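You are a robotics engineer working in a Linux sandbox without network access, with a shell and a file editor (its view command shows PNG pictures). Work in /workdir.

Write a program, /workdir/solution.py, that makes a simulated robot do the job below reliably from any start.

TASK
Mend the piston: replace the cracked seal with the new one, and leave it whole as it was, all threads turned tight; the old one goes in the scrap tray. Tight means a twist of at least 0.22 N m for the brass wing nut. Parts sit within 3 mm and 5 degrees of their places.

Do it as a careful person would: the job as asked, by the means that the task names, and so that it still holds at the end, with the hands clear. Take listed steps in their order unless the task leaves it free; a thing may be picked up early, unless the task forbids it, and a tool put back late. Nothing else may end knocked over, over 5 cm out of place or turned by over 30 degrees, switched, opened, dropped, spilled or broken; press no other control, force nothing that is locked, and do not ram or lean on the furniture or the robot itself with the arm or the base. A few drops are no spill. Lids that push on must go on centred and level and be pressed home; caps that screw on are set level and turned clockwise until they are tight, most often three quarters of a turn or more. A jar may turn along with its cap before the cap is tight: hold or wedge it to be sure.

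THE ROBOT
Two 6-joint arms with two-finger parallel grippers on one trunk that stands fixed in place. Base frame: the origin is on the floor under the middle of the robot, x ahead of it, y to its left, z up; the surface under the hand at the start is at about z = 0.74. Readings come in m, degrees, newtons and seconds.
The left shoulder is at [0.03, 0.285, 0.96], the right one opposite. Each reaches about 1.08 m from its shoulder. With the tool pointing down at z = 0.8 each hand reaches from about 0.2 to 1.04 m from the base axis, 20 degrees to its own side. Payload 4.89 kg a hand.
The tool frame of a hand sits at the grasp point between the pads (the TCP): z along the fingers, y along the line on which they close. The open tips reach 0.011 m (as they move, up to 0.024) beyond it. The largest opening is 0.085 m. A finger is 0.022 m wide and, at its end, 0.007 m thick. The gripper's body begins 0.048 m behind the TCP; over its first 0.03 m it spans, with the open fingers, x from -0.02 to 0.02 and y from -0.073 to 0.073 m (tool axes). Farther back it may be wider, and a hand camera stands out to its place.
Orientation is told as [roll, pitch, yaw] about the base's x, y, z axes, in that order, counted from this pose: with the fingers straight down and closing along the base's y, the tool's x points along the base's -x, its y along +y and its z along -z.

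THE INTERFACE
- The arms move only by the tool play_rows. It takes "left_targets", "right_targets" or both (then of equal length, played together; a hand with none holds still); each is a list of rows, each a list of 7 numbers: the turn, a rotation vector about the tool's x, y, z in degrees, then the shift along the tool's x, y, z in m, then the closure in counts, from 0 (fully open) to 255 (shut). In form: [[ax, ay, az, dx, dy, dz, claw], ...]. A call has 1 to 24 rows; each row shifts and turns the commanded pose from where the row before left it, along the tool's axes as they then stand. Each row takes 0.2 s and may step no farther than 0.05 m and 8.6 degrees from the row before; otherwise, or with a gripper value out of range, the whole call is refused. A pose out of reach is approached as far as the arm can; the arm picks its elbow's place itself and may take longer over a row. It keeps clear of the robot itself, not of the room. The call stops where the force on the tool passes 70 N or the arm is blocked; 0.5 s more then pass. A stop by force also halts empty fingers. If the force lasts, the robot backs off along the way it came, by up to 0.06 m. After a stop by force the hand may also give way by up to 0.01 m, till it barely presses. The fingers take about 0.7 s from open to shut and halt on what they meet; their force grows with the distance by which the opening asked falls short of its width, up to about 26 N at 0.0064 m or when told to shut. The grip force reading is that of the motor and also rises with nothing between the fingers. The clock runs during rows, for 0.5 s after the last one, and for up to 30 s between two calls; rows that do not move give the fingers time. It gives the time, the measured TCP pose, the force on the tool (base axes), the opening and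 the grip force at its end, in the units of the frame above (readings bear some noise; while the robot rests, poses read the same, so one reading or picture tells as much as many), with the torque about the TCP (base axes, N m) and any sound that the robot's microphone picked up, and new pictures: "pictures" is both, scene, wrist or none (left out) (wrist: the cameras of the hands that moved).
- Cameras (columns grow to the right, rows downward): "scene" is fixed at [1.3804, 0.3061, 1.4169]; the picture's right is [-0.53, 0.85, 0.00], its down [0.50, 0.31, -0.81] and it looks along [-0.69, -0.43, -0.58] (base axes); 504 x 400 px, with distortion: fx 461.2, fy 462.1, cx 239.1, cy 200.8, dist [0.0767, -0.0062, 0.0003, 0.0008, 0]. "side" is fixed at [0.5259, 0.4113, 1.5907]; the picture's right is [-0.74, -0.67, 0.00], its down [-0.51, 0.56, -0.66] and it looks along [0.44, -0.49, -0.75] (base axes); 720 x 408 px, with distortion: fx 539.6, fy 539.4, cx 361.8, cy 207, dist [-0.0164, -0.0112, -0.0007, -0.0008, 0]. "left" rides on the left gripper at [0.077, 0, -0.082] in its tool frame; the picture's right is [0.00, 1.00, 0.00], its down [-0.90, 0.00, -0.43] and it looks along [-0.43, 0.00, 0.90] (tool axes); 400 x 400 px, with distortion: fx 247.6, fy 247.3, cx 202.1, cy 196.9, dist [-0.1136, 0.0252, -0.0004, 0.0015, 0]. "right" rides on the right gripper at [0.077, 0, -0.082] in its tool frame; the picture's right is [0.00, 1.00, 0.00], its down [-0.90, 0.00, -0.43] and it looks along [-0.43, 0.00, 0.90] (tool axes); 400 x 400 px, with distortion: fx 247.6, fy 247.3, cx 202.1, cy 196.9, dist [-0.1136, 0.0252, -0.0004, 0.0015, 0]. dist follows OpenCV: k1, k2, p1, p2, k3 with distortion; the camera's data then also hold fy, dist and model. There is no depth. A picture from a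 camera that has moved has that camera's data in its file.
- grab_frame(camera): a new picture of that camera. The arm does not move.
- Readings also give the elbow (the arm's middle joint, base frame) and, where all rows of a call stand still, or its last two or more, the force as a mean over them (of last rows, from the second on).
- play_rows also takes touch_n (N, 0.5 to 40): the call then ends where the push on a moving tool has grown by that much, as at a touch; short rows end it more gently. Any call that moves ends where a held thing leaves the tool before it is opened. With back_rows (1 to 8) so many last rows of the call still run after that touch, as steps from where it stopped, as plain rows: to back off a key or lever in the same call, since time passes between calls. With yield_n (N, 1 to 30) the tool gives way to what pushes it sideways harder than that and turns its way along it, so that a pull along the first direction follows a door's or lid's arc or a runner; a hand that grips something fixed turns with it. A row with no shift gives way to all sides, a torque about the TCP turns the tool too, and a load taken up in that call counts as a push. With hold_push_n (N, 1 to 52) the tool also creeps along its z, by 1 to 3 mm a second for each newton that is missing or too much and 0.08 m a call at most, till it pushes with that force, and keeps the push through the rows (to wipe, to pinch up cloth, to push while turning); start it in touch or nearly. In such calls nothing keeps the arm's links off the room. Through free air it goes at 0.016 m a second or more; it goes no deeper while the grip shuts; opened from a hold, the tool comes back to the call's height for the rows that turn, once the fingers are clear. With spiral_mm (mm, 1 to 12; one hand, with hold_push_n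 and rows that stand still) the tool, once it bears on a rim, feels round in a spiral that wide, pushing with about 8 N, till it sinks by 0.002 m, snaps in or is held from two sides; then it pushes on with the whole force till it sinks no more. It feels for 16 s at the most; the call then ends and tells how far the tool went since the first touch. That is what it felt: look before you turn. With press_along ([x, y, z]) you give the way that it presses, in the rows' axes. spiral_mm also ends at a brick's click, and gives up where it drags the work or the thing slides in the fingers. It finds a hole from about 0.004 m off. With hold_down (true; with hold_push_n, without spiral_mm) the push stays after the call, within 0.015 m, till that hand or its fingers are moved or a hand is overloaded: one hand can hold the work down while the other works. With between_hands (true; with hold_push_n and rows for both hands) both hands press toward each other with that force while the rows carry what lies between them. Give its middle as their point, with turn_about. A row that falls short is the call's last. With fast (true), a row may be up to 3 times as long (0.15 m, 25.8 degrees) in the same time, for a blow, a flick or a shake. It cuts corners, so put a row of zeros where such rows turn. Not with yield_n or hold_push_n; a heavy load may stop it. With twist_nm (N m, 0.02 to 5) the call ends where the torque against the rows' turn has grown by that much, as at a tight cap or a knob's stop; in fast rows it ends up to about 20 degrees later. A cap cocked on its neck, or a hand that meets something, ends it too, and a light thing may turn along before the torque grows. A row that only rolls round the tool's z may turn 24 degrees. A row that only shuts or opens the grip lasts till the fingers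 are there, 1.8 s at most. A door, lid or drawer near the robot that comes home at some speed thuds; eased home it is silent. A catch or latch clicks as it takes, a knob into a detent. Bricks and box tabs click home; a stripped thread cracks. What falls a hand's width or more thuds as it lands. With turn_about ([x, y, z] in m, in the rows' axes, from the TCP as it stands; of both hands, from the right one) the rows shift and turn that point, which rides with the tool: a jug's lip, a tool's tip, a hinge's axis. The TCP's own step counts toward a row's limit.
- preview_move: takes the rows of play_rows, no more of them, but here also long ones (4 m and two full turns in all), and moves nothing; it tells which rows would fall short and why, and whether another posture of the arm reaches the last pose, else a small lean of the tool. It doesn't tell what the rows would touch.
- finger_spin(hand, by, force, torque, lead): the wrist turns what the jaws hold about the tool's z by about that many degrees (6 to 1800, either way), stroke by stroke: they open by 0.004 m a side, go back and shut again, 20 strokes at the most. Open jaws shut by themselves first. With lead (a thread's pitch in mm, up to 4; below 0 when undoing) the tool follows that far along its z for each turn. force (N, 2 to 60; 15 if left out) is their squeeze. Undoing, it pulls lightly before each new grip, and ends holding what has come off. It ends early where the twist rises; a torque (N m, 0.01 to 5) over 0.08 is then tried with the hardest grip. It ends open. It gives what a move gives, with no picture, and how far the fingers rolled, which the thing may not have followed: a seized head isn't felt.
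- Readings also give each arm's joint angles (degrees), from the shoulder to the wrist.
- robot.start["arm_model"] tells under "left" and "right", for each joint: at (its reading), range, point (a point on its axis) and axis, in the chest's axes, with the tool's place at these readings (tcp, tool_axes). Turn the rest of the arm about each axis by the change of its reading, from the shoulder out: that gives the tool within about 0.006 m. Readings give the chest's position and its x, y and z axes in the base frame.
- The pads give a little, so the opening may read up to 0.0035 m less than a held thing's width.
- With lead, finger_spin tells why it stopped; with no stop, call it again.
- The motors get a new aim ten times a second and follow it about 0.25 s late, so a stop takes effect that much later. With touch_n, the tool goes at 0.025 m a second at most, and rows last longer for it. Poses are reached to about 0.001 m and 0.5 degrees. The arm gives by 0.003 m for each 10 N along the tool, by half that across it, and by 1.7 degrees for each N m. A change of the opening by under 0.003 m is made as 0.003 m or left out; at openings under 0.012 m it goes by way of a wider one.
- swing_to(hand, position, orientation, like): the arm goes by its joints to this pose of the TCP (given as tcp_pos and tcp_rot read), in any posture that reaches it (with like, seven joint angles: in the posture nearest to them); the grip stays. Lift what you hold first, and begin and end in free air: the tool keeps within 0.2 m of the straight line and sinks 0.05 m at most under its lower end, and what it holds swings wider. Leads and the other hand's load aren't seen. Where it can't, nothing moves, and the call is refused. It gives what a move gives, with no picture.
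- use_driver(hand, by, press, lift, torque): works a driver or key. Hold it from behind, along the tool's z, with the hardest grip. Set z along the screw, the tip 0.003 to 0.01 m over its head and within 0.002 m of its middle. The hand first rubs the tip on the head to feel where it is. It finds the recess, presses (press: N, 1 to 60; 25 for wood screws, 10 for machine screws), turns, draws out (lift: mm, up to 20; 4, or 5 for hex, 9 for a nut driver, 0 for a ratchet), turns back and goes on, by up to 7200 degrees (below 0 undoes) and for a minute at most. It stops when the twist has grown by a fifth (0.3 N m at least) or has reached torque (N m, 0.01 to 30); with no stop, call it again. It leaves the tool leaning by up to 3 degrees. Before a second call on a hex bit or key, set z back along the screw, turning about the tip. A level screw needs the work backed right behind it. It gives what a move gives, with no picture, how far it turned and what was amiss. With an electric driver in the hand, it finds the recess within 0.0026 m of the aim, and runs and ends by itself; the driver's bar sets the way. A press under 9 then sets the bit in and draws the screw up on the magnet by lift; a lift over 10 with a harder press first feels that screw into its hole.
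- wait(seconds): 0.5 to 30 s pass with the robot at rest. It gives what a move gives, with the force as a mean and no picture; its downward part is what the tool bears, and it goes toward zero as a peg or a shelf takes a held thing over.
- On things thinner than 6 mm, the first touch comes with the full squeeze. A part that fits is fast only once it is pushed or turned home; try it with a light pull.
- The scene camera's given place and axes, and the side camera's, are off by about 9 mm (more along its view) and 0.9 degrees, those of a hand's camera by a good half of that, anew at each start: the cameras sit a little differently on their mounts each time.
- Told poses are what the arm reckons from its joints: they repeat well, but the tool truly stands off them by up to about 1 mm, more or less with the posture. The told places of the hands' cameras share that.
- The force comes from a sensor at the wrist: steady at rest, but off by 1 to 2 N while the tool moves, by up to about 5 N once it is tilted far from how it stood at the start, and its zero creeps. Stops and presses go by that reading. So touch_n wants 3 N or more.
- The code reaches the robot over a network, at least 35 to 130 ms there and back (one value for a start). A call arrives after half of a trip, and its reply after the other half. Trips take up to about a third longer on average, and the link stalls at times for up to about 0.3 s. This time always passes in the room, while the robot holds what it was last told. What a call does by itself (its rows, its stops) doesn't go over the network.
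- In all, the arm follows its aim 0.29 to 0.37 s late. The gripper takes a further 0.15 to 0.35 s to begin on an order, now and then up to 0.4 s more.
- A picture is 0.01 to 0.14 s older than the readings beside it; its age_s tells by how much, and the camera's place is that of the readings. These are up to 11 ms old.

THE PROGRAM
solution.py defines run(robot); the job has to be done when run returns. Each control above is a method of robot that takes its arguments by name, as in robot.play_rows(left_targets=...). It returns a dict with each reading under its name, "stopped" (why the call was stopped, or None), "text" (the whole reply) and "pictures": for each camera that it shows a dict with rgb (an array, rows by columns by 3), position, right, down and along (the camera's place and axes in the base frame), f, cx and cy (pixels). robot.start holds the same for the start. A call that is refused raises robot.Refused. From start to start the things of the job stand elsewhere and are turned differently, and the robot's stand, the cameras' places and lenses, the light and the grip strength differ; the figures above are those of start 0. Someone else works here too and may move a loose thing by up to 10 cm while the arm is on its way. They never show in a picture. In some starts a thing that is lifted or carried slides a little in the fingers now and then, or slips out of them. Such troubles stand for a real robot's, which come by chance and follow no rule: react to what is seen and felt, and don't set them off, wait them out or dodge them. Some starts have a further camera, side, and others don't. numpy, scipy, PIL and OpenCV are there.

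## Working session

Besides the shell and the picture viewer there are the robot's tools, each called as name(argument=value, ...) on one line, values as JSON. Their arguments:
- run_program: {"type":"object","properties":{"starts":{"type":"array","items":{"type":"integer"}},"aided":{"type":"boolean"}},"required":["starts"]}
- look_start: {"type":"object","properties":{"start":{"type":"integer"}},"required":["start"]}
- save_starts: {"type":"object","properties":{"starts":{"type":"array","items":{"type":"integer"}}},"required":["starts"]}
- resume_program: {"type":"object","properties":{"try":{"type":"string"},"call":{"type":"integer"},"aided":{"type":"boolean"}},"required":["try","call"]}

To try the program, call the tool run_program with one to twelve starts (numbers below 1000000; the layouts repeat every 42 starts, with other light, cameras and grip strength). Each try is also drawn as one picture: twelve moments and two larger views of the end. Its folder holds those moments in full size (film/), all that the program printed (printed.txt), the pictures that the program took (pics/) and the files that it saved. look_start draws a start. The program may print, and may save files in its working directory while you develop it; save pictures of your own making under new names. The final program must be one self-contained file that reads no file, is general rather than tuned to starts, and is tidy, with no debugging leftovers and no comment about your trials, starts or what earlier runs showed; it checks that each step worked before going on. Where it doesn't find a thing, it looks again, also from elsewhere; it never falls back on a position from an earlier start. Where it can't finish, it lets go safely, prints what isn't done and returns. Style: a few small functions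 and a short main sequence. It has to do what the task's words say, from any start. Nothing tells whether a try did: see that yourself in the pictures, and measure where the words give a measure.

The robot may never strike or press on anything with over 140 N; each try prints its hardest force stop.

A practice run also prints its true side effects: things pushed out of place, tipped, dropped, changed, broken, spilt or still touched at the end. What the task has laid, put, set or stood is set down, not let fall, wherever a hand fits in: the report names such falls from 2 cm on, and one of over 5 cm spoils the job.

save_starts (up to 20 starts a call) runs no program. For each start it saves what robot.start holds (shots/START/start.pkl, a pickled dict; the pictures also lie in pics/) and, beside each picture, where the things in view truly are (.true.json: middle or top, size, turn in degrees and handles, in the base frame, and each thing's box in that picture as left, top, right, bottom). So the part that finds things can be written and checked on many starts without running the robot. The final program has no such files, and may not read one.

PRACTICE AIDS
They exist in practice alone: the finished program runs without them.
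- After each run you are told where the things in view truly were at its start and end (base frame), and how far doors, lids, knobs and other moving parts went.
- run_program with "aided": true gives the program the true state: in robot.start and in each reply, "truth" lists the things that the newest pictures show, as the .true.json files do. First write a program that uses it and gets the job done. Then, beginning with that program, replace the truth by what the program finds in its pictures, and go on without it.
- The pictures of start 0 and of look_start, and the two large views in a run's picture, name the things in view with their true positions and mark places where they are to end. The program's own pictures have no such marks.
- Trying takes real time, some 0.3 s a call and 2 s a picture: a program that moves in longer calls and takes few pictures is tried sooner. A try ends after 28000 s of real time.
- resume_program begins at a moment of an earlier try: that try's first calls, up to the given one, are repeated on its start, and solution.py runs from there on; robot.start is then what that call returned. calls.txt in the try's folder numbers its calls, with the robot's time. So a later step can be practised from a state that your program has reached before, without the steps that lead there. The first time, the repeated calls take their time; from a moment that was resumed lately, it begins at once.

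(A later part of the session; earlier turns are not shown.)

```bash
cd /workdir; awk '$1+0<=150' runs/012_start4/log.txt | cut -c1-220; ls runs/012_start4 | head -50
```

```text
   0.0 c0  >> survey
   2.2 c1    play r 7  [379.7 -262.2 1129.7] [0.0 0.0] e [0.4 0.2 -0.3] F [0.6 0.6 0.3] Mz -0.01 w 85.2 q4 110 
   5.3 c2    play l 12  [760.2 0.0 1070.0] [-0.0 0.0] e [0.2 0.0 0.0] F [-0.2 0.2 0.0] Mz 0.02 w 85.2 q4 30 
   5.3 c3    look 1
   5.3 c3    SPOT leaflet 0.99 [898.3 -295.5 872.5] tilt 0 yaw 6 ('err [-11.7 -5.5 -0.5]', 0, -174.0)
   5.3 c3    >> calibrate_hand
   9.6 c4      play l 14  [766.0 -7.8 920.4] [90.4 0.0] e [0.7 -0.2 0.4] F [-0.1 0.0 0.4] Mz 0.00 w 85.2 q4 49 
   9.6 c5      look 2
  13.1 c6      play l 13  [766.0 -7.9 920.4] [0.5 0.0] e [0.7 -0.3 0.4] F [0.0 0.2 0.4] Mz 0.02 w 85.2 q4 49 
  13.1 c7      look 3
  16.5 c8      play l 13  [766.0 -8.0 920.5] [-89.5 -0.0] e [0.7 -0.4 0.5] F [0.2 0.1 0.5] Mz 0.03 w 85.2 q4 49 
  16.5 c9      look 4
  18.4 c10      play l 5  [765.5 53.9 909.6] [-89.5 -20.0] e [0.6 -0.0 0.5] F [1.0 -0.2 1.0] Mz 0.03 w 85.2 q4 70 
  18.4 c11      look 5
  18.4 c11      CAL [779.9 -10.1] mount [-2.5 3.3 8.6] [[0.78, -0.01, 0.862]]
  18.4 c11    SPOT leaflet 0.84 [779.4 -307.0 872.5] tilt 0 yaw 8 ('err [-130.6 -17.0 -0.5]', 0, -174.0)
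  18.4 c11    SPOT scrap tray 0.95 [957.5 8.6 754.0] tilt 0 yaw 0 ('err [-2.5 -1.4 10.0]', None, 180.0)
  18.4 c11    SPOT new seal 0.89 [807.9 87.0 749.0] tilt 0 yaw 0 ('err [-0.1 -0.0 0.0]', 0, 16.0)
  18.4 c11    WINGS 0 edge [0.31 -0.49] [1.56 0.21]
  18.4 c11  >> remove wing nut
  18.4 c11    >> unscrew
  18.4 c11      >> take wing nut
  23.8 c12        play l 17  [780.3 -9.8 926.7] [0.1 -0.1] e [0.4 0.3 0.9] F [0.3 0.4 -0.1] Mz 0.02 w 66.3 q4 44 
  26.7 c13        play l 11 {'touch_n': 4} [780.6 -9.9 876.5] [0.1 -0.1] e [0.7 0.2 0.7] F [-0.2 0.1 0.6] Mz 0.01 w 66.3 q4 49 
  28.5 c14        play l 1  [780.6 -10.0 876.6] [0.1 -0.1] e [0.7 0.1 0.8] F [-0.4 -0.6 0.4] Mz 0.01 w 19.5 q4 49 
  28.5 c14        << take True
  30.0 c15      play l 4  [780.2 -9.5 876.9] [68.2 0.1] e [0.3 0.6 0.8] F [-0.5 0.9 0.1] Mz -0.02 w 19.5 q4 49 
  30.0 c15      >> threaded
  31.4 c16        play l 3  [780.2 -9.5 876.9] [68.2 0.1] e [0.3 0.6 -3.7] F [-2.4 0.9 -6.7] Mz -0.01 w 19.5 q4 49 
  32.3 c17        play l 1  [780.2 -9.5 876.9] [68.2 0.1] e [0.3 0.6 0.8] F [-3.5 1.8 0.4] Mz 0.01 w 19.5 q4 49 
  32.3 c17        << threaded True
  34.3 c18      play l 1  [780.3 -9.5 876.9] [68.2 0.1] e [0.4 0.6 0.8] F [0.1 0.0 0.1] Mz 0.01 w 66.3 q4 49 
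  35.3 c19      play l 1  [780.3 -9.6 876.9] [68.2 0.1] e [0.4 0.5 0.8] F [0.0 -0.3 0.2] Mz 0.02 w 66.0 q4 49 
  37.6 c20      play l 8  [780.5 -10.3 877.0] [-111.5 -0.3] e [0.6 -0.2 0.9] F [0.2 -0.2 0.4] Mz 0.00 w 66.0 q4 48 
  39.6 c21      play l 1  [780.1 -9.9 877.0] [-111.5 -0.3] e [0.2 0.2 0.9] F [-2.5 1.0 0.4] Mz 0.01 w 19.5 q4 48 
  42.0 c22      play l 8  [779.9 -10.2 877.8] [68.1 -0.1] e [-0.0 -0.1 1.0] F [-3.6 1.9 0.7] Mz -0.02 w 19.5 q4 48 
  42.0 c22      >> threaded
  43.3 c23        play l 3  [779.9 -10.2 877.8] [68.3 -0.1] e [-0.0 -0.1 -3.5] F [-2.4 1.4 -6.4] Mz 0.00 w 19.5 q4 48 
  44.3 c24        play l 1  [779.9 -10.2 877.8] [68.3 -0.1] e [-0.0 -0.1 1.0] F [-3.5 2.0 0.6] Mz -0.01 w 19.5 q4 48 
  44.3 c24        << threaded True
  46.6 c25      play l 1  [779.9 -10.2 877.8] [68.3 -0.1] e [-0.0 -0.1 1.0] F [0.3 -0.2 0.0] Mz 0.02 w 66.3 q4 48 
  47.6 c26      play l 1  [779.9 -10.2 877.8] [68.3 -0.1] e [-0.0 -0.1 1.0] F [0.2 -0.1 0.2] Mz 0.02 w 66.3 q4 48 
  49.9 c27      play l 8  [780.7 -10.6 877.7] [-111.6 -0.2] e [0.8 -0.5 0.9] F [-0.1 -0.1 0.1] Mz 0.00 w 66.3 q4 48 
  51.7 c28      play l 1  [779.8 -10.3 877.9] [-111.6 -0.1] e [-0.1 -0.2 1.1] F [-2.7 1.1 0.9] Mz 0.01 w 19.5 q4 48 
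  54.0 c29      play l 8  [779.8 -10.0 878.5] [68.3 -0.1] e [-0.1 0.1 0.9] F [-3.3 2.3 0.8] Mz -0.02 w 19.5 q4 49 
  54.0 c29      >> threaded
  55.4 c30        play l 3  [779.9 -10.0 878.5] [68.6 -0.1] e [-0.0 0.1 -3.6] F [-2.3 1.3 -7.2] Mz -0.03 w 19.5 q4 48 
  56.4 c31        play l 1  [779.9 -10.0 878.5] [68.6 -0.1] e [-0.0 0.1 0.9] F [-3.4 2.0 0.0] Mz -0.01 w 19.5 q4 48 
  56.4 c31        << threaded True
  58.5 c32      play l 1  [779.9 -10.0 878.5] [68.7 -0.1] e [-0.0 0.1 0.9] F [0.1 0.1 -0.2] Mz 0.01 w 66.3 q4 48 
  59.5 c33      play l 1  [779.9 -10.0 878.5] [68.7 -0.1] e [-0.0 0.1 0.9] F [-0.1 0.3 0.1] Mz 0.00 w 66.3 q4 48 
  61.8 c34      play l 8  [780.6 -10.4 878.7] [-111.5 0.1] e [0.7 -0.3 1.1] F [0.1 0.1 0.2] Mz 0.01 w 66.9 q4 48 
  63.6 c35      play l 1  [780.0 -10.1 879.0] [-111.5 0.1] e [0.1 0.0 1.4] F [-2.7 1.5 0.7] Mz 0.01 w 19.5 q4 48 
  66.0 c36      play l 8  [780.1 -10.0 879.6] [68.3 0.3] e [0.2 0.1 1.3] F [-4.1 1.6 0.9] Mz -0.03 w 19.5 q4 48 
  66.0 c36      >> threaded
  67.3 c37        play l 3  [780.1 -10.0 879.6] [68.4 0.3] e [0.2 0.1 -3.2] F [-2.8 0.9 -6.3] Mz -0.03 w 19.5 q4 48 
  68.3 c38        play l 1  [780.1 -10.0 879.6] [68.4 0.3] e [0.2 0.1 1.3] F [-4.0 1.6 0.4] Mz -0.02 w 19.5 q4 48 
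  68.3 c38        << threaded True
  70.5 c39      play l 1  [780.1 -10.0 879.6] [68.4 0.3] e [0.2 0.1 1.3] F [0.0 -0.2 0.1] Mz -0.01 w 66.3 q4 48 
  71.4 c40      play l 1  [780.1 -10.0 879.6] [68.4 0.3] e [0.2 0.1 1.3] F [-0.1 0.1 0.2] Mz 0.00 w 66.3 q4 48 
  73.8 c41      play l 8  [780.8 -10.7 879.1] [-111.6 -0.1] e [0.9 -0.6 0.8] F [-0.1 0.2 0.4] Mz 0.00 w 66.3 q4 48 
  75.5 c42      play l 1  [779.9 -10.1 879.0] [-111.5 -0.1] e [-0.0 0.0 0.7] F [-2.1 1.0 0.5] Mz 0.01 w 19.5 q4 48 
  77.9 c43      play l 8  [779.9 -10.0 879.7] [68.2 0.1] e [-0.0 0.1 0.6] F [-4.5 2.1 1.4] Mz -0.03 w 19.5 q4 48 
  77.9 c43      >> threaded
  79.2 c44        play l 3  [779.9 -10.0 879.7] [68.3 0.1] e [-0.0 0.1 -3.9] F [-2.5 1.2 -6.6] Mz -0.02 w 19.5 q4 48 
  80.2 c45        play l 1  [779.9 -10.0 879.7] [68.3 0.1] e [-0.0 0.1 0.6] F [-3.6 1.8 0.4] Mz -0.02 w 19.5 q4 48 
  80.2 c45        << threaded True
  82.4 c46      play l 1  [779.9 -10.0 879.8] [68.3 0.1] e [-0.0 0.1 0.7] F [0.2 -0.1 0.3] Mz 0.01 w 66.3 q4 48 
  83.3 c47      play l 1  [779.9 -10.0 879.8] [68.3 0.1] e [-0.0 0.1 0.7] F [0.1 0.0 0.1] Mz 0.01 w 66.3 q4 48 
  85.7 c48      play l 8  [780.9 -10.5 880.4] [-111.7 -0.1] e [1.0 -0.4 1.3] F [0.0 -0.2 0.4] Mz 0.00 w 66.3 q4 48 
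  87.4 c49      play l 1  [780.0 -10.4 880.2] [-111.7 -0.1] e [0.1 -0.3 1.1] F [-2.8 1.3 0.4] Mz 0.00 w 19.5 q4 48 
  89.8 c50      play l 8  [780.1 -10.0 880.9] [68.5 0.1] e [0.2 0.1 1.1] F [-4.0 2.0 1.6] Mz -0.03 w 19.5 q4 48 
  89.8 c50      >> threaded
  91.2 c51        play l 3  [780.1 -10.1 880.9] [68.7 0.1] e [0.2 0.0 -3.4] F [-2.3 1.0 -6.6] Mz -0.02 w 19.5 q4 48 
  92.1 c52        play l 1  [780.1 -10.1 880.9] [68.7 0.1] e [0.2 0.0 1.1] F [-3.7 1.6 0.5] Mz -0.01 w 19.5 q4 48 
  92.1 c52        << threaded True
  94.5 c53      play l 1  [780.1 -10.1 880.9] [68.7 0.1] e [0.2 0.0 1.1] F [0.1 0.0 0.3] Mz 0.00 w 66.3 q4 48 
  95.5 c54      play l 1  [780.1 -10.0 880.9] [68.7 0.1] e [0.2 0.1 1.1] F [0.2 -0.1 0.4] Mz 0.00 w 66.3 q4 48 
  97.8 c55      play l 8  [780.6 -10.3 880.7] [-111.5 -0.0] e [0.7 -0.2 0.9] F [-0.1 0.0 0.1] Mz -0.01 w 66.3 q4 48 
  99.6 c56      play l 1  [780.1 -10.0 880.8] [-111.5 0.1] e [0.2 0.1 1.0] F [-2.5 0.7 0.3] Mz 0.01 w 19.5 q4 48 
 101.9 c57      play l 8  [779.9 -9.8 881.6] [68.2 0.2] e [-0.0 0.3 1.0] F [-3.6 1.5 1.1] Mz -0.04 w 19.5 q4 48 
 101.9 c57      >> threaded
 103.5 c58        play l 3  [779.9 -9.8 881.7] [68.4 0.2] e [-0.0 0.3 -3.4] F [-2.2 1.0 -6.5] Mz -0.02 w 19.5 q4 48 
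 104.4 c59        play l 1  [779.9 -9.8 881.7] [68.4 0.2] e [-0.0 0.3 1.1] F [-3.7 1.4 0.4] Mz -0.03 w 19.5 q4 48 
 104.4 c59        << threaded True
 106.4 c60      play l 1  [780.0 -9.8 881.7] [68.4 0.2] e [0.1 0.3 1.1] F [0.2 0.0 0.3] Mz -0.01 w 66.0 q4 48 
 107.3 c61      play l 1  [779.9 -9.8 881.7] [68.4 0.2] e [-0.0 0.3 1.1] F [0.3 -0.1 0.1] Mz 0.00 w 66.0 q4 48 
 109.7 c62      play l 8  [780.3 -10.0 881.5] [-111.6 0.1] e [0.4 0.1 0.9] F [0.0 0.0 0.4] Mz 0.01 w 66.0 q4 48 
 111.3 c63      play l 1  [780.0 -9.9 881.6] [-111.6 0.1] e [0.1 0.2 1.0] F [-1.6 0.7 0.4] Mz 0.00 w 19.5 q4 48 
 113.6 c64      play l 8  [779.8 -10.1 882.2] [68.3 0.2] e [-0.1 0.0 0.9] F [-3.8 1.6 0.9] Mz -0.03 w 19.5 q4 48 
 113.6 c64      >> threaded
 115.0 c65        play l 3  [779.9 -10.1 882.2] [68.4 0.2] e [-0.0 0.0 -3.6] F [-2.3 0.5 -6.4] Mz -0.02 w 19.5 q4 48 
 115.9 c66        play l 1  [779.9 -10.1 882.2] [68.4 0.2] e [-0.0 0.0 0.9] F [-3.7 1.3 0.5] Mz -0.02 w 19.5 q4 48 
 115.9 c66        << threaded True
 117.9 c67      play l 1  [779.9 -10.1 882.2] [68.4 0.2] e [-0.0 0.0 0.9] F [0.6 -0.1 0.2] Mz 0.01 w 66.3 q4 48 
 119.0 c68      play l 1  [779.9 -10.1 882.2] [68.4 0.3] e [-0.0 0.0 0.9] F [0.1 -0.2 0.2] Mz 0.00 w 66.3 q4 48 
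 121.4 c69      play l 8  [781.0 -10.5 882.9] [-111.8 0.0] e [1.1 -0.4 1.6] F [0.1 -0.3 0.3] Mz -0.01 w 66.3 q4 47 
 123.4 c70      play l 1  [780.0 -9.9 882.6] [-111.7 -0.0] e [0.1 0.2 1.3] F [-2.4 1.0 0.8] Mz 0.01 w 19.5 q4 48 
 125.7 c71      play l 8  [780.0 -10.1 883.3] [68.3 0.2] e [0.1 0.0 1.2] F [-3.8 1.9 1.5] Mz -0.03 w 19.5 q4 48 
 125.7 c71      >> threaded
 127.1 c72        play l 3  [780.0 -10.1 883.4] [68.5 0.2] e [0.1 0.0 -3.2] F [-2.1 0.8 -6.5] Mz -0.01 w 19.5 q4 48 
 128.0 c73        play l 1  [780.0 -10.1 883.4] [68.5 0.2] e [0.1 0.0 1.3] F [-3.7 1.9 0.5] Mz -0.02 w 19.5 q4 48 
 128.0 c73        << threaded True
 130.2 c74      play l 1  [780.0 -10.1 883.4] [68.5 0.2] e [0.1 0.0 1.3] F [0.2 0.0 0.2] Mz 0.00 w 66.3 q4 48 
 131.2 c75      play l 1  [780.0 -10.1 883.4] [68.5 0.2] e [0.1 0.0 1.3] F [0.1 0.0 0.5] Mz 0.00 w 66.3 q4 48 
 133.5 c76      play l 8  [781.0 -10.4 883.4] [-111.9 -0.2] e [1.1 -0.3 1.3] F [0.2 -0.2 0.2] Mz 0.01 w 66.0 q4 48 
 135.3 c77      play l 1  [780.0 -10.3 883.3] [-111.8 -0.2] e [0.1 -0.2 1.2] F [-2.7 1.3 0.9] Mz 0.03 w 19.5 q4 48 
 137.6 c78      play l 8  [780.1 -10.0 883.9] [68.4 0.1] e [0.2 0.1 1.1] F [-4.1 1.5 1.0] Mz -0.04 w 19.5 q4 48 
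 137.6 c78      >> threaded
 139.0 c79        play l 3  [780.1 -10.0 884.0] [68.5 0.1] e [0.2 0.1 -3.3] F [-2.7 0.8 -6.6] Mz -0.01 w 19.5 q4 48 
 139.9 c80        play l 1  [780.1 -10.0 883.9] [68.5 0.1] e [0.2 0.1 1.1] F [-4.1 1.5 0.4] Mz -0.01 w 19.5 q4 48 
 139.9 c80        << threaded True
 142.1 c81      play l 1  [780.1 -10.0 883.9] [68.6 0.1] e [0.2 0.1 1.1] F [0.0 -0.1 0.0] Mz -0.01 w 66.3 q4 48 
 143.1 c82      play l 1  [780.1 -10.0 883.9] [68.6 0.1] e [0.2 0.1 1.1] F [-0.1 -0.2 0.1] Mz -0.01 w 66.3 q4 48 
 145.4 c83      play l 8  [780.8 -10.4 884.1] [-111.7 -0.0] e [0.9 -0.3 1.3] F [0.5 -0.3 -0.2] Mz 0.00 w 66.0 q4 48 
 147.2 c84      play l 1  [780.0 -10.1 884.1] [-111.7 0.0] e [0.1 0.0 1.3] F [-2.6 1.4 0.4] Mz 0.00 w 19.5 q4 48 
 149.6 c85      play l 8  [779.9 -10.3 884.7] [68.0 0.1] e [-0.0 -0.2 1.1] F [-3.5 1.9 0.4] Mz -0.02 w 19.5 q4 48 
 149.6 c85      >> threaded
calls.txt
film
film.png
log.txt
look001.pkl
look002.pkl
look003.pkl
look004.pkl
look005.pkl
look006.pkl
look007.pkl
look008.pkl
look009.pkl
look010.pkl
look011.pkl
pics
printed.txt
solution.py
```

```bash
cd /workdir; sed -n '1,6p;191,194p' runs/012_start4/calls.txt | cut -c1-700; awk '$1+0>150 && $1+0<325' runs/012_start4/log.txt | cut -c1-220
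```

```text
1 2.2 s play_rows
2 5.3 s play_rows
3 5.4 s grab_frame
4 9.6 s play_rows
5 9.6 s grab_frame
6 13.1 s play_rows
191 364.4 s play_rows
192 366.8 s play_rows
193 367.7 s play_rows
194 370.2 s play_rows
 150.9 c86        play l 3  [780.0 -10.3 884.7] [68.1 0.1] e [0.1 -0.2 -3.4] F [-2.5 1.0 -6.4] Mz -0.02 w 19.5 q4 48 
 151.9 c87        play l 1  [780.0 -10.3 884.7] [68.2 0.1] e [0.1 -0.2 1.1] F [-3.7 1.7 0.4] Mz -0.02 w 19.5 q4 48 
 151.9 c87        << threaded True
 154.0 c88      play l 1  [779.9 -10.3 884.7] [68.1 0.1] e [-0.0 -0.2 1.1] F [-0.1 0.0 0.1] Mz 0.01 w 66.3 q4 48 
 155.0 c89      play l 1  [779.9 -10.3 884.7] [68.1 0.1] e [-0.0 -0.2 1.1] F [-0.1 0.1 0.2] Mz 0.00 w 66.3 q4 48 
 157.4 c90      play l 8  [780.7 -10.5 885.1] [-111.6 -0.0] e [0.8 -0.4 1.5] F [0.0 0.2 0.1] Mz -0.01 w 66.3 q4 47 
 159.1 c91      play l 1  [780.0 -10.3 885.0] [-111.6 0.1] e [0.1 -0.2 1.4] F [-2.5 1.2 0.2] Mz 0.00 w 19.5 q4 47 
 161.4 c92      play l 8  [780.0 -9.8 885.9] [68.1 0.2] e [0.1 0.3 1.6] F [-3.5 1.5 0.7] Mz -0.02 w 19.5 q4 48 
 161.4 c92      >> threaded
 162.8 c93        play l 3  [780.0 -9.8 885.9] [68.3 0.2] e [0.1 0.3 -2.9] F [-2.2 0.8 -6.3] Mz -0.01 w 19.5 q4 48 
 163.8 c94        play l 1  [780.0 -9.8 885.9] [68.3 0.2] e [0.1 0.3 1.6] F [-3.7 1.7 0.4] Mz -0.01 w 19.5 q4 48 
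 163.8 c94        << threaded True
 166.0 c95      play l 1  [780.0 -9.8 885.9] [68.3 0.2] e [0.1 0.3 1.6] F [0.6 -0.1 -0.2] Mz 0.01 w 66.9 q4 48 
 166.9 c96      play l 1  [780.0 -9.8 885.9] [68.3 0.2] e [0.1 0.3 1.6] F [0.3 0.1 0.0] Mz 0.01 w 66.9 q4 48 
 169.3 c97      play l 8  [780.6 -10.5 885.1] [-111.6 0.1] e [0.7 -0.4 0.8] F [0.1 -0.1 0.1] Mz 0.00 w 66.9 q4 48 
 171.0 c98      play l 1  [780.1 -10.1 885.3] [-111.5 0.1] e [0.2 0.0 1.0] F [-2.4 1.4 0.3] Mz 0.01 w 19.5 q4 48 
 173.4 c99      play l 8  [780.4 -10.2 886.4] [68.4 0.1] e [0.5 -0.1 1.3] F [0.0 -0.2 0.1] Mz 0.00 w 19.5 q4 48 
 173.4 c99      >> threaded
 174.8 c100        play l 3  [780.0 -10.2 890.2] [68.4 0.1] e [0.1 -0.1 0.6] F [0.2 -0.3 -0.6] Mz -0.01 w 19.5 q4 47 
 174.8 c100        << threaded False
 175.9 c101      play l 2  [780.3 -10.4 916.7] [68.4 0.1] e [0.4 -0.3 1.7] F [0.3 0.0 -0.5] Mz 0.00 w 19.5 q4 45 
 175.9 c101    >> set_down
 179.7 c102      play l 15  [750.5 -130.3 803.3] [0.3 0.2] e [0.7 -0.1 1.0] F [0.2 -0.2 -0.2] Mz 0.01 w 19.5 q4 36 
 182.3 c103      play l 10 {'touch_n': 4} [750.7 -130.5 766.8] [0.3 0.2] e [0.9 -0.3 9.5] F [0.1 -0.2 1.2] Mz 0.02 w 19.5 q4 37 stopped in row 10 (left hand): the force on the tool changed by as much as was asked; the co
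 183.6 c104      play l 1  [750.7 -130.5 766.7] [0.3 0.2] e [0.9 -0.3 -0.1] F [-0.1 0.0 0.4] Mz 0.02 w 28.5 q4 37 
 186.0 c105      play l 8  [751.5 -130.0 914.6] [0.3 0.2] e [1.7 0.2 -0.4] F [0.2 0.2 0.0] Mz -0.01 w 28.5 q4 25 
 186.0 c105      << set_down True
 186.0 c105  >> remove spacer
 186.0 c105    >> take spacer
 188.0 c106      play l 6  [780.8 -10.1 909.1] [0.3 0.2] e [0.9 0.0 -0.7] F [0.2 -0.6 0.3] Mz 0.01 w 47.7 q4 45 
 190.9 c107      play l 11 {'touch_n': 4} [781.0 -10.2 859.0] [0.3 0.2] e [1.1 -0.1 -0.8] F [0.1 0.0 0.6] Mz 0.02 w 47.7 q4 49 
 193.2 c108      play l 1  [781.0 -10.2 859.1] [0.3 0.2] e [1.1 -0.1 -0.7] F [0.0 -0.1 0.2] Mz 0.03 w 20.7 q4 49 
 193.2 c108      << take True
 194.5 c109    play l 3  [780.5 -10.0 914.4] [0.3 0.1] e [0.6 0.1 -0.6] F [0.1 0.1 -0.8] Mz -0.02 w 20.7 q4 45 
 194.5 c109    >> set_down
 197.3 c110      play l 10  [631.1 -10.9 800.3] [0.3 0.1] e [0.2 -0.8 0.2] F [0.2 -0.1 0.2] Mz 0.02 w 20.7 q4 84 
 199.8 c111      play l 10 {'touch_n': 4} [631.3 -11.0 765.3] [0.3 0.2] e [0.4 -0.9 10.2] F [0.6 -0.2 1.0] Mz 0.01 w 20.7 q4 84 stopped in row 9 (left hand): the force on the tool changed by as much as was asked; the com
 201.1 c112      play l 1  [631.2 -11.0 765.3] [0.3 0.2] e [0.3 -0.9 0.0] F [0.1 -0.1 0.5] Mz 0.02 w 29.7 q4 84 
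 203.5 c113      play l 8  [631.3 -11.0 914.9] [0.3 0.1] e [0.4 -0.9 -0.1] F [0.2 0.1 -0.1] Mz 0.00 w 29.7 q4 78 
 203.5 c113      << set_down True
 203.5 c113  >> remove follower
 203.5 c113    >> take follower
 205.7 c114      play l 7  [780.4 -9.9 894.0] [0.3 0.2] e [0.5 0.2 -0.8] F [0.1 0.1 0.4] Mz 0.01 w 49.5 q4 47 
 208.7 c115      play l 11 {'touch_n': 4} [780.2 -9.9 844.1] [0.3 0.1] e [0.3 0.2 -0.7] F [0.4 -0.1 0.4] Mz 0.02 w 49.5 q4 50 
 210.9 c116      play l 1  [780.2 -9.8 844.1] [0.3 0.1] e [0.3 0.3 -0.7] F [0.3 0.4 0.6] Mz 0.01 w 24.0 q4 50 
 210.9 c116      << take True
 212.4 c117    play l 4  [780.6 -10.1 914.6] [0.3 0.1] e [0.7 0.0 -0.4] F [0.2 0.1 -1.6] Mz 0.00 w 24.0 q4 45 
 212.4 c117    >> set_down
 215.0 c118      play l 9  [661.0 -101.2 813.3] [0.3 0.1] e [0.8 -1.1 0.1] F [0.2 -0.4 -1.4] Mz 0.02 w 24.0 q4 65 
 217.5 c119      play l 10 {'touch_n': 4} [660.4 -101.1 777.9] [0.3 0.1] e [0.2 -1.0 9.7] F [0.0 0.3 1.1] Mz 0.01 w 24.0 q4 66 stopped in row 9 (left hand): the force on the tool changed by as much as was asked; the comm
 218.7 c120      play l 1  [660.4 -101.1 777.9] [0.3 0.1] e [0.2 -1.0 0.0] F [0.1 0.0 0.3] Mz 0.03 w 33.3 q4 66 
 220.8 c121      play l 7  [660.6 -100.5 915.0] [0.3 0.1] e [0.4 -0.4 0.0] F [0.3 -0.2 -0.1] Mz 0.02 w 33.3 q4 59 
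 220.8 c121      << set_down True
 220.8 c121  >> scrap cracked seal
 223.4 c122    play l 9  [889.9 9.7 927.0] [0.1 -19.9] e [0.8 1.1 -0.9] F [-0.1 0.3 -0.2] Mz 0.01 w 85.2 q4 41 
 223.4 c123    look 6
 223.4 c123    SPOT scrap tray 0.98 [958.7 10.2 754.0] tilt 0 yaw -0 ('err [-1.3 0.2 10.0]', None, 180.0)
 223.4 c123    >> take cracked seal
 225.8 c124      play l 7  [772.6 -10.0 877.5] [0.2 -24.7] e [0.3 0.1 0.2] F [0.5 0.3 -0.1] Mz 0.02 w 80.4 q4 75 
 228.7 c125      play l 11 {'touch_n': 4} [772.8 -10.0 827.4] [0.2 -24.7] e [0.5 0.1 0.1] F [0.2 0.8 0.0] Mz 0.00 w 80.4 q4 76 
 231.0 c126      play l 1  [772.8 -9.9 827.4] [0.2 -24.7] e [0.5 0.2 0.1] F [0.3 0.6 -0.3] Mz 0.01 w 54.0 q4 76 
 231.0 c126      << take True
 232.7 c127    play l 5  [772.9 -9.5 914.6] [0.2 -24.7] e [0.6 0.6 -0.4] F [0.2 0.7 -0.6] Mz -0.02 w 54.0 q4 73 
 232.7 c127    >> set_down
 236.1 c128      play l 13  [955.1 17.8 803.8] [-59.8 -24.9] e [-0.1 1.4 -0.7] F [1.3 -0.2 -0.1] Mz 0.03 w 54.0 q4 26 
 238.5 c129      play l 10 {'touch_n': 4} [955.0 17.5 769.5] [-59.8 -25.0] e [-0.2 1.1 10.0] F [1.4 -0.2 2.0] Mz 0.03 w 54.0 q4 26 stopped in row 9 (left hand): the force on the tool changed by as much as was asked; the 
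 239.9 c130      play l 1  [955.0 17.5 769.5] [-59.8 -25.0] e [-0.2 1.1 0.0] F [1.2 -0.2 0.6] Mz 0.03 w 62.7 q4 26 
 242.2 c131      play l 8  [955.5 17.6 914.6] [-59.8 -24.9] e [0.3 1.2 -0.4] F [1.0 -0.2 0.4] Mz 0.03 w 62.7 q4 16 
 242.2 c131      << set_down True
 242.2 c131    >> in_tray cracked seal
 245.0 c132      play l 10  [890.1 11.9 928.3] [0.3 -19.8] e [-0.0 0.7 0.4] F [0.7 0.8 -0.4] Mz -0.01 w 85.2 q4 42 
 245.0 c133      look 7
 245.0 c133      SPOT cracked seal 0.89 [960.6 11.0 753.0] tilt 180 yaw 0 ('err [1.6 -0.0 0.0]', 0, 120.0)
 245.0 c133      SPOT scrap tray 0.97 [958.8 9.8 754.0] tilt 0 yaw -0 ('err [-1.2 -0.2 10.0]', None, 180.0)
 245.0 c133      << in_tray True
 245.0 c133  >> refit new seal
 245.0 c133    >> fetch new seal
 245.0 c133      >> pick_up new seal
 248.0 c134        play l 9  [808.0 87.4 837.7] [15.0 0.1] e [0.1 0.4 0.1] F [0.4 0.2 0.4] Mz 0.03 w 85.2 q4 57 
 248.0 c135        look 8
 248.0 c135        SPOT new seal 0.96 [807.1 86.8 749.0] tilt 0 yaw 0 ('err [-0.9 -0.2 0.0]', 0, 16.0)
 248.0 c135        >> take new seal
 250.1 c136          play l 2  [806.9 87.4 812.9] [15.0 0.1] e [-0.2 0.6 0.3] F [0.1 -0.1 0.1] Mz 0.01 w 80.4 q4 59 
 253.1 c137          play l 11 {'touch_n': 4} [807.2 87.4 762.7] [15.0 0.1] e [0.1 0.6 0.1] F [0.1 -0.4 0.4] Mz 0.03 w 80.4 q4 60 
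 255.3 c138          play l 1  [807.2 87.3 763.0] [15.0 0.1] e [0.1 0.5 0.4] F [0.1 -0.5 0.1] Mz 0.02 w 54.0 q4 60 
 255.3 c138          << take True
 257.7 c139        play l 8  [806.8 87.2 914.7] [15.0 0.3] e [-0.3 0.4 -0.3] F [0.3 -0.3 -0.3] Mz 0.00 w 54.0 q4 52 
 257.7 c139    >> slide_on
 259.4 c140      play l 5  [780.3 -10.0 892.7] [0.3 0.1] e [0.2 0.1 0.7] F [0.2 0.4 0.6] Mz 0.01 w 54.0 q4 47 
 263.4 c141      play l 16 {'touch_n': 4} [780.3 -9.7 825.2] [0.3 0.1] e [0.2 0.4 4.2] F [-0.1 -0.2 1.0] Mz 0.01 w 54.0 q4 52 stopped in row 16 (left hand): the force on the tool changed by as much as was asked; the comm
 264.8 c142      play l 1  [780.3 -9.7 825.2] [0.3 0.1] e [0.2 0.4 0.0] F [0.2 0.0 0.2] Mz 0.01 w 62.7 q4 52 
 266.5 c143      play l 5  [780.2 -9.8 914.6] [0.3 0.1] e [0.1 0.3 -0.4] F [0.2 0.1 -0.2] Mz 0.01 w 62.7 q4 45 
 266.5 c143      << slide_on True
 266.5 c143    >> seated new seal
 268.1 c144      play l 2  [780.2 -9.8 914.7] [0.3 0.1] e [0.3 0.3 -0.3] F [0.1 -0.3 0.0] Mz 0.00 w 44.7 q4 45 
 272.3 c145      play l 17 {'touch_n': 8} [780.4 -10.0 841.5] [0.3 0.1] e [0.5 0.1 5.6] F [0.2 -0.1 1.6] Mz 0.02 w 44.7 q4 51 stopped in row 17 (left hand): the force on the tool changed by as much as was asked; the comm
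 273.9 c146      play l 4  [780.5 -9.9 914.9] [0.3 0.0] e [0.6 0.2 -0.1] F [-0.2 -0.1 -0.2] Mz 0.00 w 44.7 q4 45 
 273.9 c146      << seated True
 273.9 c146  >> refit follower
 273.9 c146    >> fetch follower
 273.9 c146      >> pick_up follower
 276.2 c147        play l 8  [660.9 -101.6 853.3] [0.3 0.1] e [0.8 -0.4 -0.3] F [0.0 -0.3 0.4] Mz 0.01 w 84.9 q4 63 
 276.2 c148        look 9
 276.2 c148        SPOT follower 0.90 [661.2 -101.0 754.0] tilt 0 yaw 0 ('err [1.2 0.0 0.0]', 0, 180.0)
 276.2 c148        >> take follower
 278.3 c149          play l 2  [662.4 -100.9 829.0] [0.3 0.1] e [1.2 0.1 0.2] F [0.1 -0.5 0.5] Mz 0.03 w 49.5 q4 64 
 281.3 c150          play l 11 {'touch_n': 4} [662.7 -101.2 779.0] [0.3 0.1] e [1.5 -0.2 0.2] F [0.4 0.0 0.3] Mz 0.03 w 49.5 q4 65 
 283.5 c151          play l 1  [662.7 -101.2 779.2] [0.3 0.1] e [1.5 -0.2 0.4] F [0.2 0.6 0.4] Mz 0.02 w 24.0 q4 65 
 283.5 c151          << take True
 285.7 c152        play l 7  [662.1 -101.3 915.4] [0.3 0.1] e [0.9 -0.3 0.4] F [-0.1 -0.3 -1.4] Mz 0.00 w 24.0 q4 59 
 285.7 c152    >> slide_on
 287.9 c153      play l 7  [781.8 -9.6 908.4] [0.3 0.1] e [0.5 0.5 0.2] F [0.3 -0.3 -1.5] Mz 0.03 w 24.0 q4 46 
 291.6 c154      play l 15 {'touch_n': 4} [781.8 -9.7 845.0] [0.3 -0.0] e [0.5 0.4 3.8] F [0.4 -0.4 0.9] Mz 0.04 w 24.0 q4 50 stopped in row 15 (left hand): the force on the tool changed by as much as was asked; the comm
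 292.8 c155      play l 1  [781.8 -9.6 844.9] [0.3 -0.0] e [0.5 0.5 -0.1] F [0.3 -0.4 0.6] Mz 0.03 w 33.3 q4 50 
 294.3 c156      play l 4  [781.8 -9.9 915.0] [0.3 -0.0] e [0.5 0.2 0.0] F [0.2 -0.4 -0.1] Mz 0.00 w 33.3 q4 45 
 294.3 c156      << slide_on True
 294.3 c156    >> seated follower
 296.2 c157      play l 2  [780.8 -9.5 915.0] [0.3 -0.0] e [0.9 0.6 0.0] F [0.0 -0.2 -0.3] Mz 0.01 w 16.5 q4 45 
 299.7 c158      play l 14 {'touch_n': 8} [780.8 -9.4 857.9] [0.3 0.0] e [0.9 0.7 6.1] F [0.5 -0.2 1.9] Mz 0.05 w 16.5 q4 50 stopped in row 14 (left hand): the force on the tool changed by as much as was asked; the comma
 301.0 c159      play l 3  [780.8 -9.5 915.1] [0.3 -0.0] e [0.9 0.6 0.1] F [0.4 -0.4 -0.2] Mz 0.00 w 16.5 q4 45 
 301.0 c159      << seated True
 301.0 c159  >> refit spacer
 301.0 c159    >> fetch spacer
 301.0 c159      >> pick_up spacer
 303.6 c160        play l 9  [631.5 -11.2 840.7] [0.3 0.0] e [1.3 -0.2 -0.3] F [0.1 -0.3 0.3] Mz 0.02 w 85.2 q4 82 
 303.6 c161        look 10
 303.6 c161        SPOT spacer 0.85 [630.0 -11.1 748.0] tilt 0 yaw 0 ('err [-0.0 -0.1 0.0]', 0, 180.0)
 303.6 c161        >> take spacer
 305.0 c162          play l 2  [631.7 -11.2 815.4] [0.3 0.0] e [1.7 -0.1 -0.4] F [0.2 -0.3 0.2] Mz 0.02 w 47.1 q4 83 
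 308.0 c163          play l 11 {'touch_n': 4} [631.6 -11.1 765.4] [0.3 0.0] e [1.6 0.0 -0.4] F [0.2 -0.5 0.4] Mz 0.03 w 47.1 q4 85 
 309.5 c164          play l 1  [631.6 -11.1 765.3] [0.3 0.0] e [1.6 0.0 -0.5] F [0.1 -0.4 0.3] Mz 0.02 w 20.7 q4 85 
 309.5 c164          << take True
 311.9 c165        play l 8  [631.3 -11.2 914.1] [0.3 0.0] e [1.3 -0.1 -0.9] F [0.3 -0.1 -0.7] Mz 0.00 w 20.7 q4 78 
 311.9 c165    >> slide_on
 314.1 c166      play l 7  [782.9 -9.5 893.6] [0.3 0.0] e [1.4 0.6 -0.7] F [0.1 -0.1 0.2] Mz 0.01 w 20.7 q4 47 
 315.4 c167      play l 9 {'touch_n': 4} [782.7 -10.0 885.8] [0.3 0.0] e [1.2 0.1 30.5] F [-1.1 -0.3 0.3] Mz 0.00 w 20.7 q4 47 stopped in row 4 (left hand): the force on the tool changed by as much as was asked; the comm
 320.5 c168      play l 3 {'hold_push_n': 5, 'spiral_mm': 5} [782.1 -9.6 859.3] [0.3 0.0] e [0.6 0.5 -26.5] F [0.3 -0.5 1.0] Mz 0.03 w 20.7 q4 49 the left tool went since the first touch: [-0.0004, 0.0, -0.0266] stopped 
 321.7 c169      play l 2 {'touch_n': 4} [782.1 -9.7 859.3] [0.3 0.0] e [0.0 -0.1 4.0] F [-0.1 -0.2 1.1] Mz 0.02 w 20.7 q4 49 stopped in row 2 (left hand): the force on the tool changed by as much as was asked; the comma
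 323.1 c170      play l 1  [782.1 -9.7 859.3] [0.3 0.0] e [0.0 -0.1 0.0] F [0.1 -0.4 0.3] Mz 0.02 w 29.7 q4 49 
 324.4 c171      play l 3  [782.4 -10.0 915.0] [0.3 -0.1] e [0.3 -0.4 0.0] F [0.0 0.0 -0.3] Mz 0.00 w 29.7 q4 45 
 324.4 c171      << slide_on True
 324.4 c171    >> seated spacer
```

```bash
cd /workdir; grep -v "threaded\|play r 1 \|play r 3 \|play r 8 " runs/012_start28/log.txt | cut -c1-240; cat dev/feas.py; cat dev/feas3.py
```

```text
   0.0 c0  >> survey
   1.9 c1    play r 6  [371.0 -245.2 1129.4] [-0.0 0.0] e [0.8 0.1 -0.6] F [-0.2 0.0 0.0] Mz 0.00 w 85.0 q4 110 
   4.4 c2    play l 9  [760.0 0.0 1070.2] [-0.1 0.0] e [0.0 0.0 0.2] F [-0.3 0.2 0.2] Mz 0.01 w 85.0 q4 30 
   4.4 c3    look 1
   4.4 c3    SPOT leaflet 1.00 [872.6 -250.7 872.5] tilt 0 yaw -7 ('err [2.6 -3.7 -0.5]', 0, 172.0)
   4.4 c3    >> calibrate_hand
   8.8 c4      play l 15  [823.9 -30.8 917.6] [93.0 9.9] e [-0.1 -0.1 0.3] F [-0.2 0.1 1.1] Mz 0.02 w 85.0 q4 36 
   8.8 c5      look 2
  12.8 c6      play l 16  [794.5 -63.3 918.1] [2.7 -10.2] e [0.2 0.1 0.8] F [0.0 0.1 0.9] Mz 0.00 w 85.0 q4 44 
  12.8 c7      look 3
  16.2 c8      play l 13  [824.2 -30.5 917.3] [-87.2 -10.1] e [0.2 0.2 0.0] F [0.2 0.0 0.4] Mz 0.01 w 85.0 q4 36 
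  16.2 c9      look 4
  17.8 c10      play l 4  [822.5 -0.7 909.5] [-87.1 -19.8] e [0.0 -0.3 0.4] F [0.6 0.1 1.1] Mz -0.02 w 85.0 q4 50 
  17.8 c11      look 5
  17.8 c11      CAL [830.3 -61.1] mount [4.0 2.5 -6.1] [[0.83, -0.06, 0.862]]
  17.8 c11    SPOT leaflet 0.78 [862.6 -303.7 872.5] tilt 0 yaw -7 ('err [-7.4 -56.7 -0.5]', 0, 172.0)
  17.8 c11    SPOT scrap tray 0.95 [1008.9 -41.6 754.0] tilt 0 yaw -0 ('err [-1.1 -1.6 10.0]', None, 180.0)
  17.8 c11    SPOT new seal 0.92 [594.2 -76.1 749.0] tilt 0 yaw 0 ('err [0.2 -0.1 0.0]', 0, -18.0)
  17.8 c11    WINGS 0 edge [0.37 -0.56] [1.54 0.16]
  17.8 c11  >> remove wing nut
  23.3 c12    play l 18  [373.4 251.5 1129.8] [0.1 -0.3] e [-0.3 0.2 -0.2] F [-0.1 0.0 0.5] Mz 0.00 w 85.0 q4 110 
  23.3 c12    >> calibrate_hand
  27.4 c13      play r 17  [829.7 -60.7 920.5] [89.8 -0.2] e [-0.6 0.4 0.5] F [-0.5 -0.1 -0.2] Mz 0.00 w 85.0 q4 41 
  27.4 c14      look 6
  30.8 c15      play r 13  [830.5 -60.9 920.4] [-0.0 -0.2] e [0.2 0.2 0.4] F [-0.1 0.2 0.1] Mz 0.00 w 85.0 q4 41 
  30.8 c16      look 7
  34.2 c17      play r 13  [830.6 -61.2 920.4] [-90.1 -0.2] e [0.3 -0.1 0.4] F [-0.3 -0.1 0.3] Mz 0.00 w 85.0 q4 41 
  34.2 c18      look 8
  35.6 c20      look 9
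  35.6 c20      CAL [830.4 -61.7] mount [3.4 -3.2 7.1] [[0.83, -0.06, 0.862]]
  35.6 c20    >> unscrew
  35.6 c20      >> take wing nut
  39.5 c21        play r 15  [831.0 -61.1 926.3] [0.1 -0.2] e [0.6 0.6 0.5] F [-0.1 0.4 0.1] Mz 0.02 w 66.3 q4 40 
  42.4 c22        play r 11 {'touch_n': 4} [830.8 -61.2 876.4] [-0.0 -0.2] e [0.4 0.5 0.6] F [-0.3 -0.3 0.5] Mz 0.03 w 65.9 q4 45 
  43.9 c23        << take True
  45.6 c24      play r 5  [829.3 -59.8 876.2] [105.8 -0.2] e [-1.1 1.9 -0.0] F [-2.8 4.2 0.4] Mz -0.03 w 19.5 q4 44 
 186.4 c110      play r 2  [830.8 -61.9 915.8] [105.8 0.2] e [0.4 -0.2 0.8] F [-0.4 0.3 -1.1] Mz 0.00 w 19.5 q4 41 
 186.4 c110    >> set_down
 191.2 c111      play r 20  [680.9 -1.4 801.7] [0.2 0.0] e [0.5 0.4 0.5] F [0.0 -0.3 0.1] Mz 0.01 w 19.5 q4 76 
 193.6 c112      play r 10 {'touch_n': 4} [681.1 -1.4 766.4] [0.1 0.0] e [0.7 0.4 10.2] F [0.0 0.3 1.3] Mz 0.01 w 19.5 q4 77 stopped in row 9 (right hand): the force on the tool changed by as much as was asked; the commanded pose now lies o
 197.2 c114      << set_down True
 197.2 c114  >> remove spacer
 197.2 c114    >> take spacer
 199.3 c115      play r 7  [831.0 -61.9 910.6] [0.2 0.0] e [0.6 -0.2 0.8] F [-0.4 0.2 0.1] Mz -0.01 w 46.8 q4 42 
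 202.2 c116      play r 11 {'touch_n': 4} [831.0 -61.8 860.2] [0.2 0.0] e [0.6 -0.1 0.4] F [-0.6 0.1 -0.2] Mz 0.00 w 46.8 q4 46 
 203.7 c117      << take True
 205.0 c118    >> set_down
 207.5 c119      play r 9  [801.1 58.4 802.7] [0.1 -0.2] e [0.1 0.1 1.1] F [-0.2 0.3 -0.1] Mz 0.03 w 20.7 q4 36 
 209.9 c120      play r 10 {'touch_n': 4} [801.4 58.5 766.2] [0.1 -0.2] e [0.4 0.2 9.6] F [-0.3 0.3 1.3] Mz 0.02 w 20.7 q4 38 stopped in row 9 (right hand): the force on the tool changed by as much as was asked; the commanded pose now lies 
 213.5 c122      << set_down True
 213.5 c122  >> remove follower
 213.5 c122    >> take follower
 215.4 c123      play r 6  [831.2 -62.1 894.8] [0.1 -0.2] e [0.8 -0.4 -0.0] F [-0.3 0.4 0.1] Mz 0.01 w 49.9 q4 43 
 218.3 c124      play r 11 {'touch_n': 4} [830.8 -61.8 844.7] [0.1 -0.2] e [0.4 -0.1 -0.1] F [-0.4 0.2 0.5] Mz 0.01 w 49.9 q4 47 
 219.8 c125      << take True
 221.3 c126    play r 4  [831.2 -61.7 915.1] [0.1 -0.2] e [0.8 -0.0 0.1] F [-0.7 0.2 -1.8] Mz 0.00 w 24.2 q4 41 
 221.3 c126    >> set_down
 226.0 c128      play r 10 {'touch_n': 4} [711.3 -61.9 779.0] [0.1 -0.3] e [0.3 -0.2 10.1] F [-0.6 0.1 0.8] Mz 0.01 w 24.2 q4 78 stopped in row 9 (right hand): the force on the tool changed by as much as was asked; the commanded pose now li
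 229.4 c130      play r 7  [711.5 -61.8 914.8] [0.1 -0.3] e [0.5 -0.1 -0.2] F [-0.2 0.0 0.1] Mz -0.02 w 33.5 q4 72 
 229.4 c130      << set_down True
 229.4 c130  >> scrap cracked seal
 231.7 c132    look 10
 231.7 c132    SPOT scrap tray 0.97 [1009.1 -41.6 754.0] tilt 0 yaw 0 ('err [-0.9 -1.6 10.0]', None, 180.0)
 231.7 c132    >> take cracked seal
 234.4 c133      play r 24  [904.6 -45.6 922.7] [32.4 -5.0] e [76.6 6.9 45.3] F [0.2 0.0 0.2] Mz 0.00 w 80.3 q4 2 
 236.7 c134      play r 18  [877.2 -49.5 917.9] [49.5 2.0] e [49.2 3.0 40.5] F [0.1 0.6 0.1] Mz -0.01 w 80.3 q4 6 
 237.6 c135      play r 15  [874.8 -50.0 917.1] [50.9 2.4] e [46.8 2.5 39.7] F [0.1 0.4 0.1] Mz 0.00 w 80.3 q4 5 
 237.6 c135      FAILURE in take the arm does not get where it is sent
 237.6 c135    FAILURE in scrap the arm does not get where it is sent
 237.6 c135  >> clear_away
 243.5 c137    play r 18  [369.7 -244.6 1130.6] [0.0 -0.1] e [-0.5 0.7 0.6] F [0.0 0.6 0.3] Mz -0.01 w 66.3 q4 110 
from feas3 import *
for s in range(42):
    b,c,L=setup(s,'left'); t0=time.time(); b.search=lambda t: True
    if not b.hand.reaches(c): b.hand,b.idle=b.idle,b.hand
    h=b.hand; out=[s,h.side,round(h.heading(tool_pose((*c,0),0))),'' if L else 'noleaf']
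    def d(t): x=b.hand.coordinates(t); return '(%.2f %.2f y%d t%d)'%(x[0]-c[0],x[1]-c[1],round(x[3]),round(x[4]))
    def swap(): b.hand,b.idle=b.idle,b.hand; out.append('SWAP')
    def off(p,tilt=0):
        fr=pose((*c,p.seat)); g=choose_grasp(b,p,fr,tilt,ignore=PISTON); h.tool=g.tool; h.width=g.width; h.hold(p,fr); return g
    def aside(p):
        sp=b.free_spots(); xy,t=next(release_poses(b,sp,range(-180,180,15))); b.places[p]=t@h.grip; out.append(d(t))
    for p in (NUT,SPACER,FOLLOWER): off(p); aside(p)
    w=way_into_tray(b,OLD_SEAL)
    if w is None:
        off(OLD_SEAL); aside(OLD_SEAL); swap(); w=way_into_tray(b,OLD_SEAL); g=choose_grasp(b,OLD_SEAL,b.places[OLD_SEAL],w[2]); b.hand.tool=g.tool; b.hand.width=g.width; b.hand.hold(OLD_SEAL,b.places.pop(OLD_SEAL))
    else: g=off(OLD_SEAL,w[2])
    x=next(release_poses(b,[w[0]],[w[1]]),None); out+=['grip',d(g.tool)[-9:],'tray',x and d(x[1])]
    if b.hand is not h: swap()
    for p in (NEW_SEAL,FOLLOWER,SPACER,NUT):
        g=choose_grasp(b,p,b.places[p])
        if g is None: swap(); g=choose_grasp(b,p,b.places[p]); x=b.hand.coordinates(g.tool); swap()
        else: x=h.coordinates(g.tool)
        out+=['y%d t%d o%d'%(round(x[3]),round(x[4]),g.opening*1000)]; b.places.pop(p)
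    print(*out,'%.1fs'%(time.time()-t0))
import sys; sys.path[:0]=['.','dev']
import pickle, time, glob, json
from sol import *
from off import true_of
class R: pass
def leaflet(s):
    for k in (s,s+42):
        T=true_of(k) if k<48 else {}
        if 'piston leaflet' in T: return T['piston leaflet']
    for f in glob.glob(f'runs/*_start{s}/*.pkl'):
        for t in pickle.load(open(f,'rb')).get('truth') or []:
            if t['name']=='piston leaflet': return t
def setup(s,side):
    r=R(); r.start=pickle.load(open(f'shots/{s}/start.pkl','rb')); b=Bench(r); T=true_of(s)
    c=np.array(T['brass wing nut']['centre'][:2])
    if side=='right': b.hand,b.idle=b.idle,b.hand
    b.idle.tool=b.idle.parked
    b.places[PISTON]=pose((*c,TABLE_Z)); b.places[TRAY]=pose((*T['scrap']['top'][:2],TABLE_Z)); b.places[NEW_SEAL]=pose((*T['new seal']['centre'][:2],TABLE_Z))
    L=leaflet(s)
    if L: b.places[LEAFLET]=pose((*L['centre'][:2],TABLE_Z),L['yaw']-180)
    b.edge=cv2.convexHull((c+grid((-0.35,-0.3),(0.3,0.2))).astype(np.float32))
    return b,c,L
if __name__=='__main__':
  for s in (0,3,7,8,9,12,17,18,22,28,32,33,39,1,40):
    for side in ('left','right'):
        b,c,L=setup(s,side); h=b.hand; ob=b.obstacles(but=PISTON)
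        def ok(part,fr,ob,tilts): return [(t,[y for y in range(-180,180,15) if b.fits(grasp_pose(part,fr,y,t)[0],[0.063,0.054],0.002,ob)]) for t in tilts]
        f=lambda l:' '.join('%d:%s'%(t,('%d'%len(y) if len(y)>3 else y)) for t,y in l if y)
        mid=b.places[TRAY][:2,3]
        print(s,side,'d=%.3f'%np.linalg.norm(c-h.shoulder[:2]),L and (np.round(np.array(L['centre'][:2])-c,2),L['yaw']),'| stud',f(ok(OLD_SEAL,pose((*c,0.802)),ob,(0,))),'| seal',f(ok(NEW_SEAL,b.places[NEW_SEAL],b.obstacles(but=NEW_SEAL),(0,-10,-20,20))),
           '| tray',f(ok(OLD_SEAL,OLD_SEAL.resting(*mid,0,0,b.surface(mid)),b.obstacles(),(-20,-25,-30,-35,-40,30,40,50))))
```

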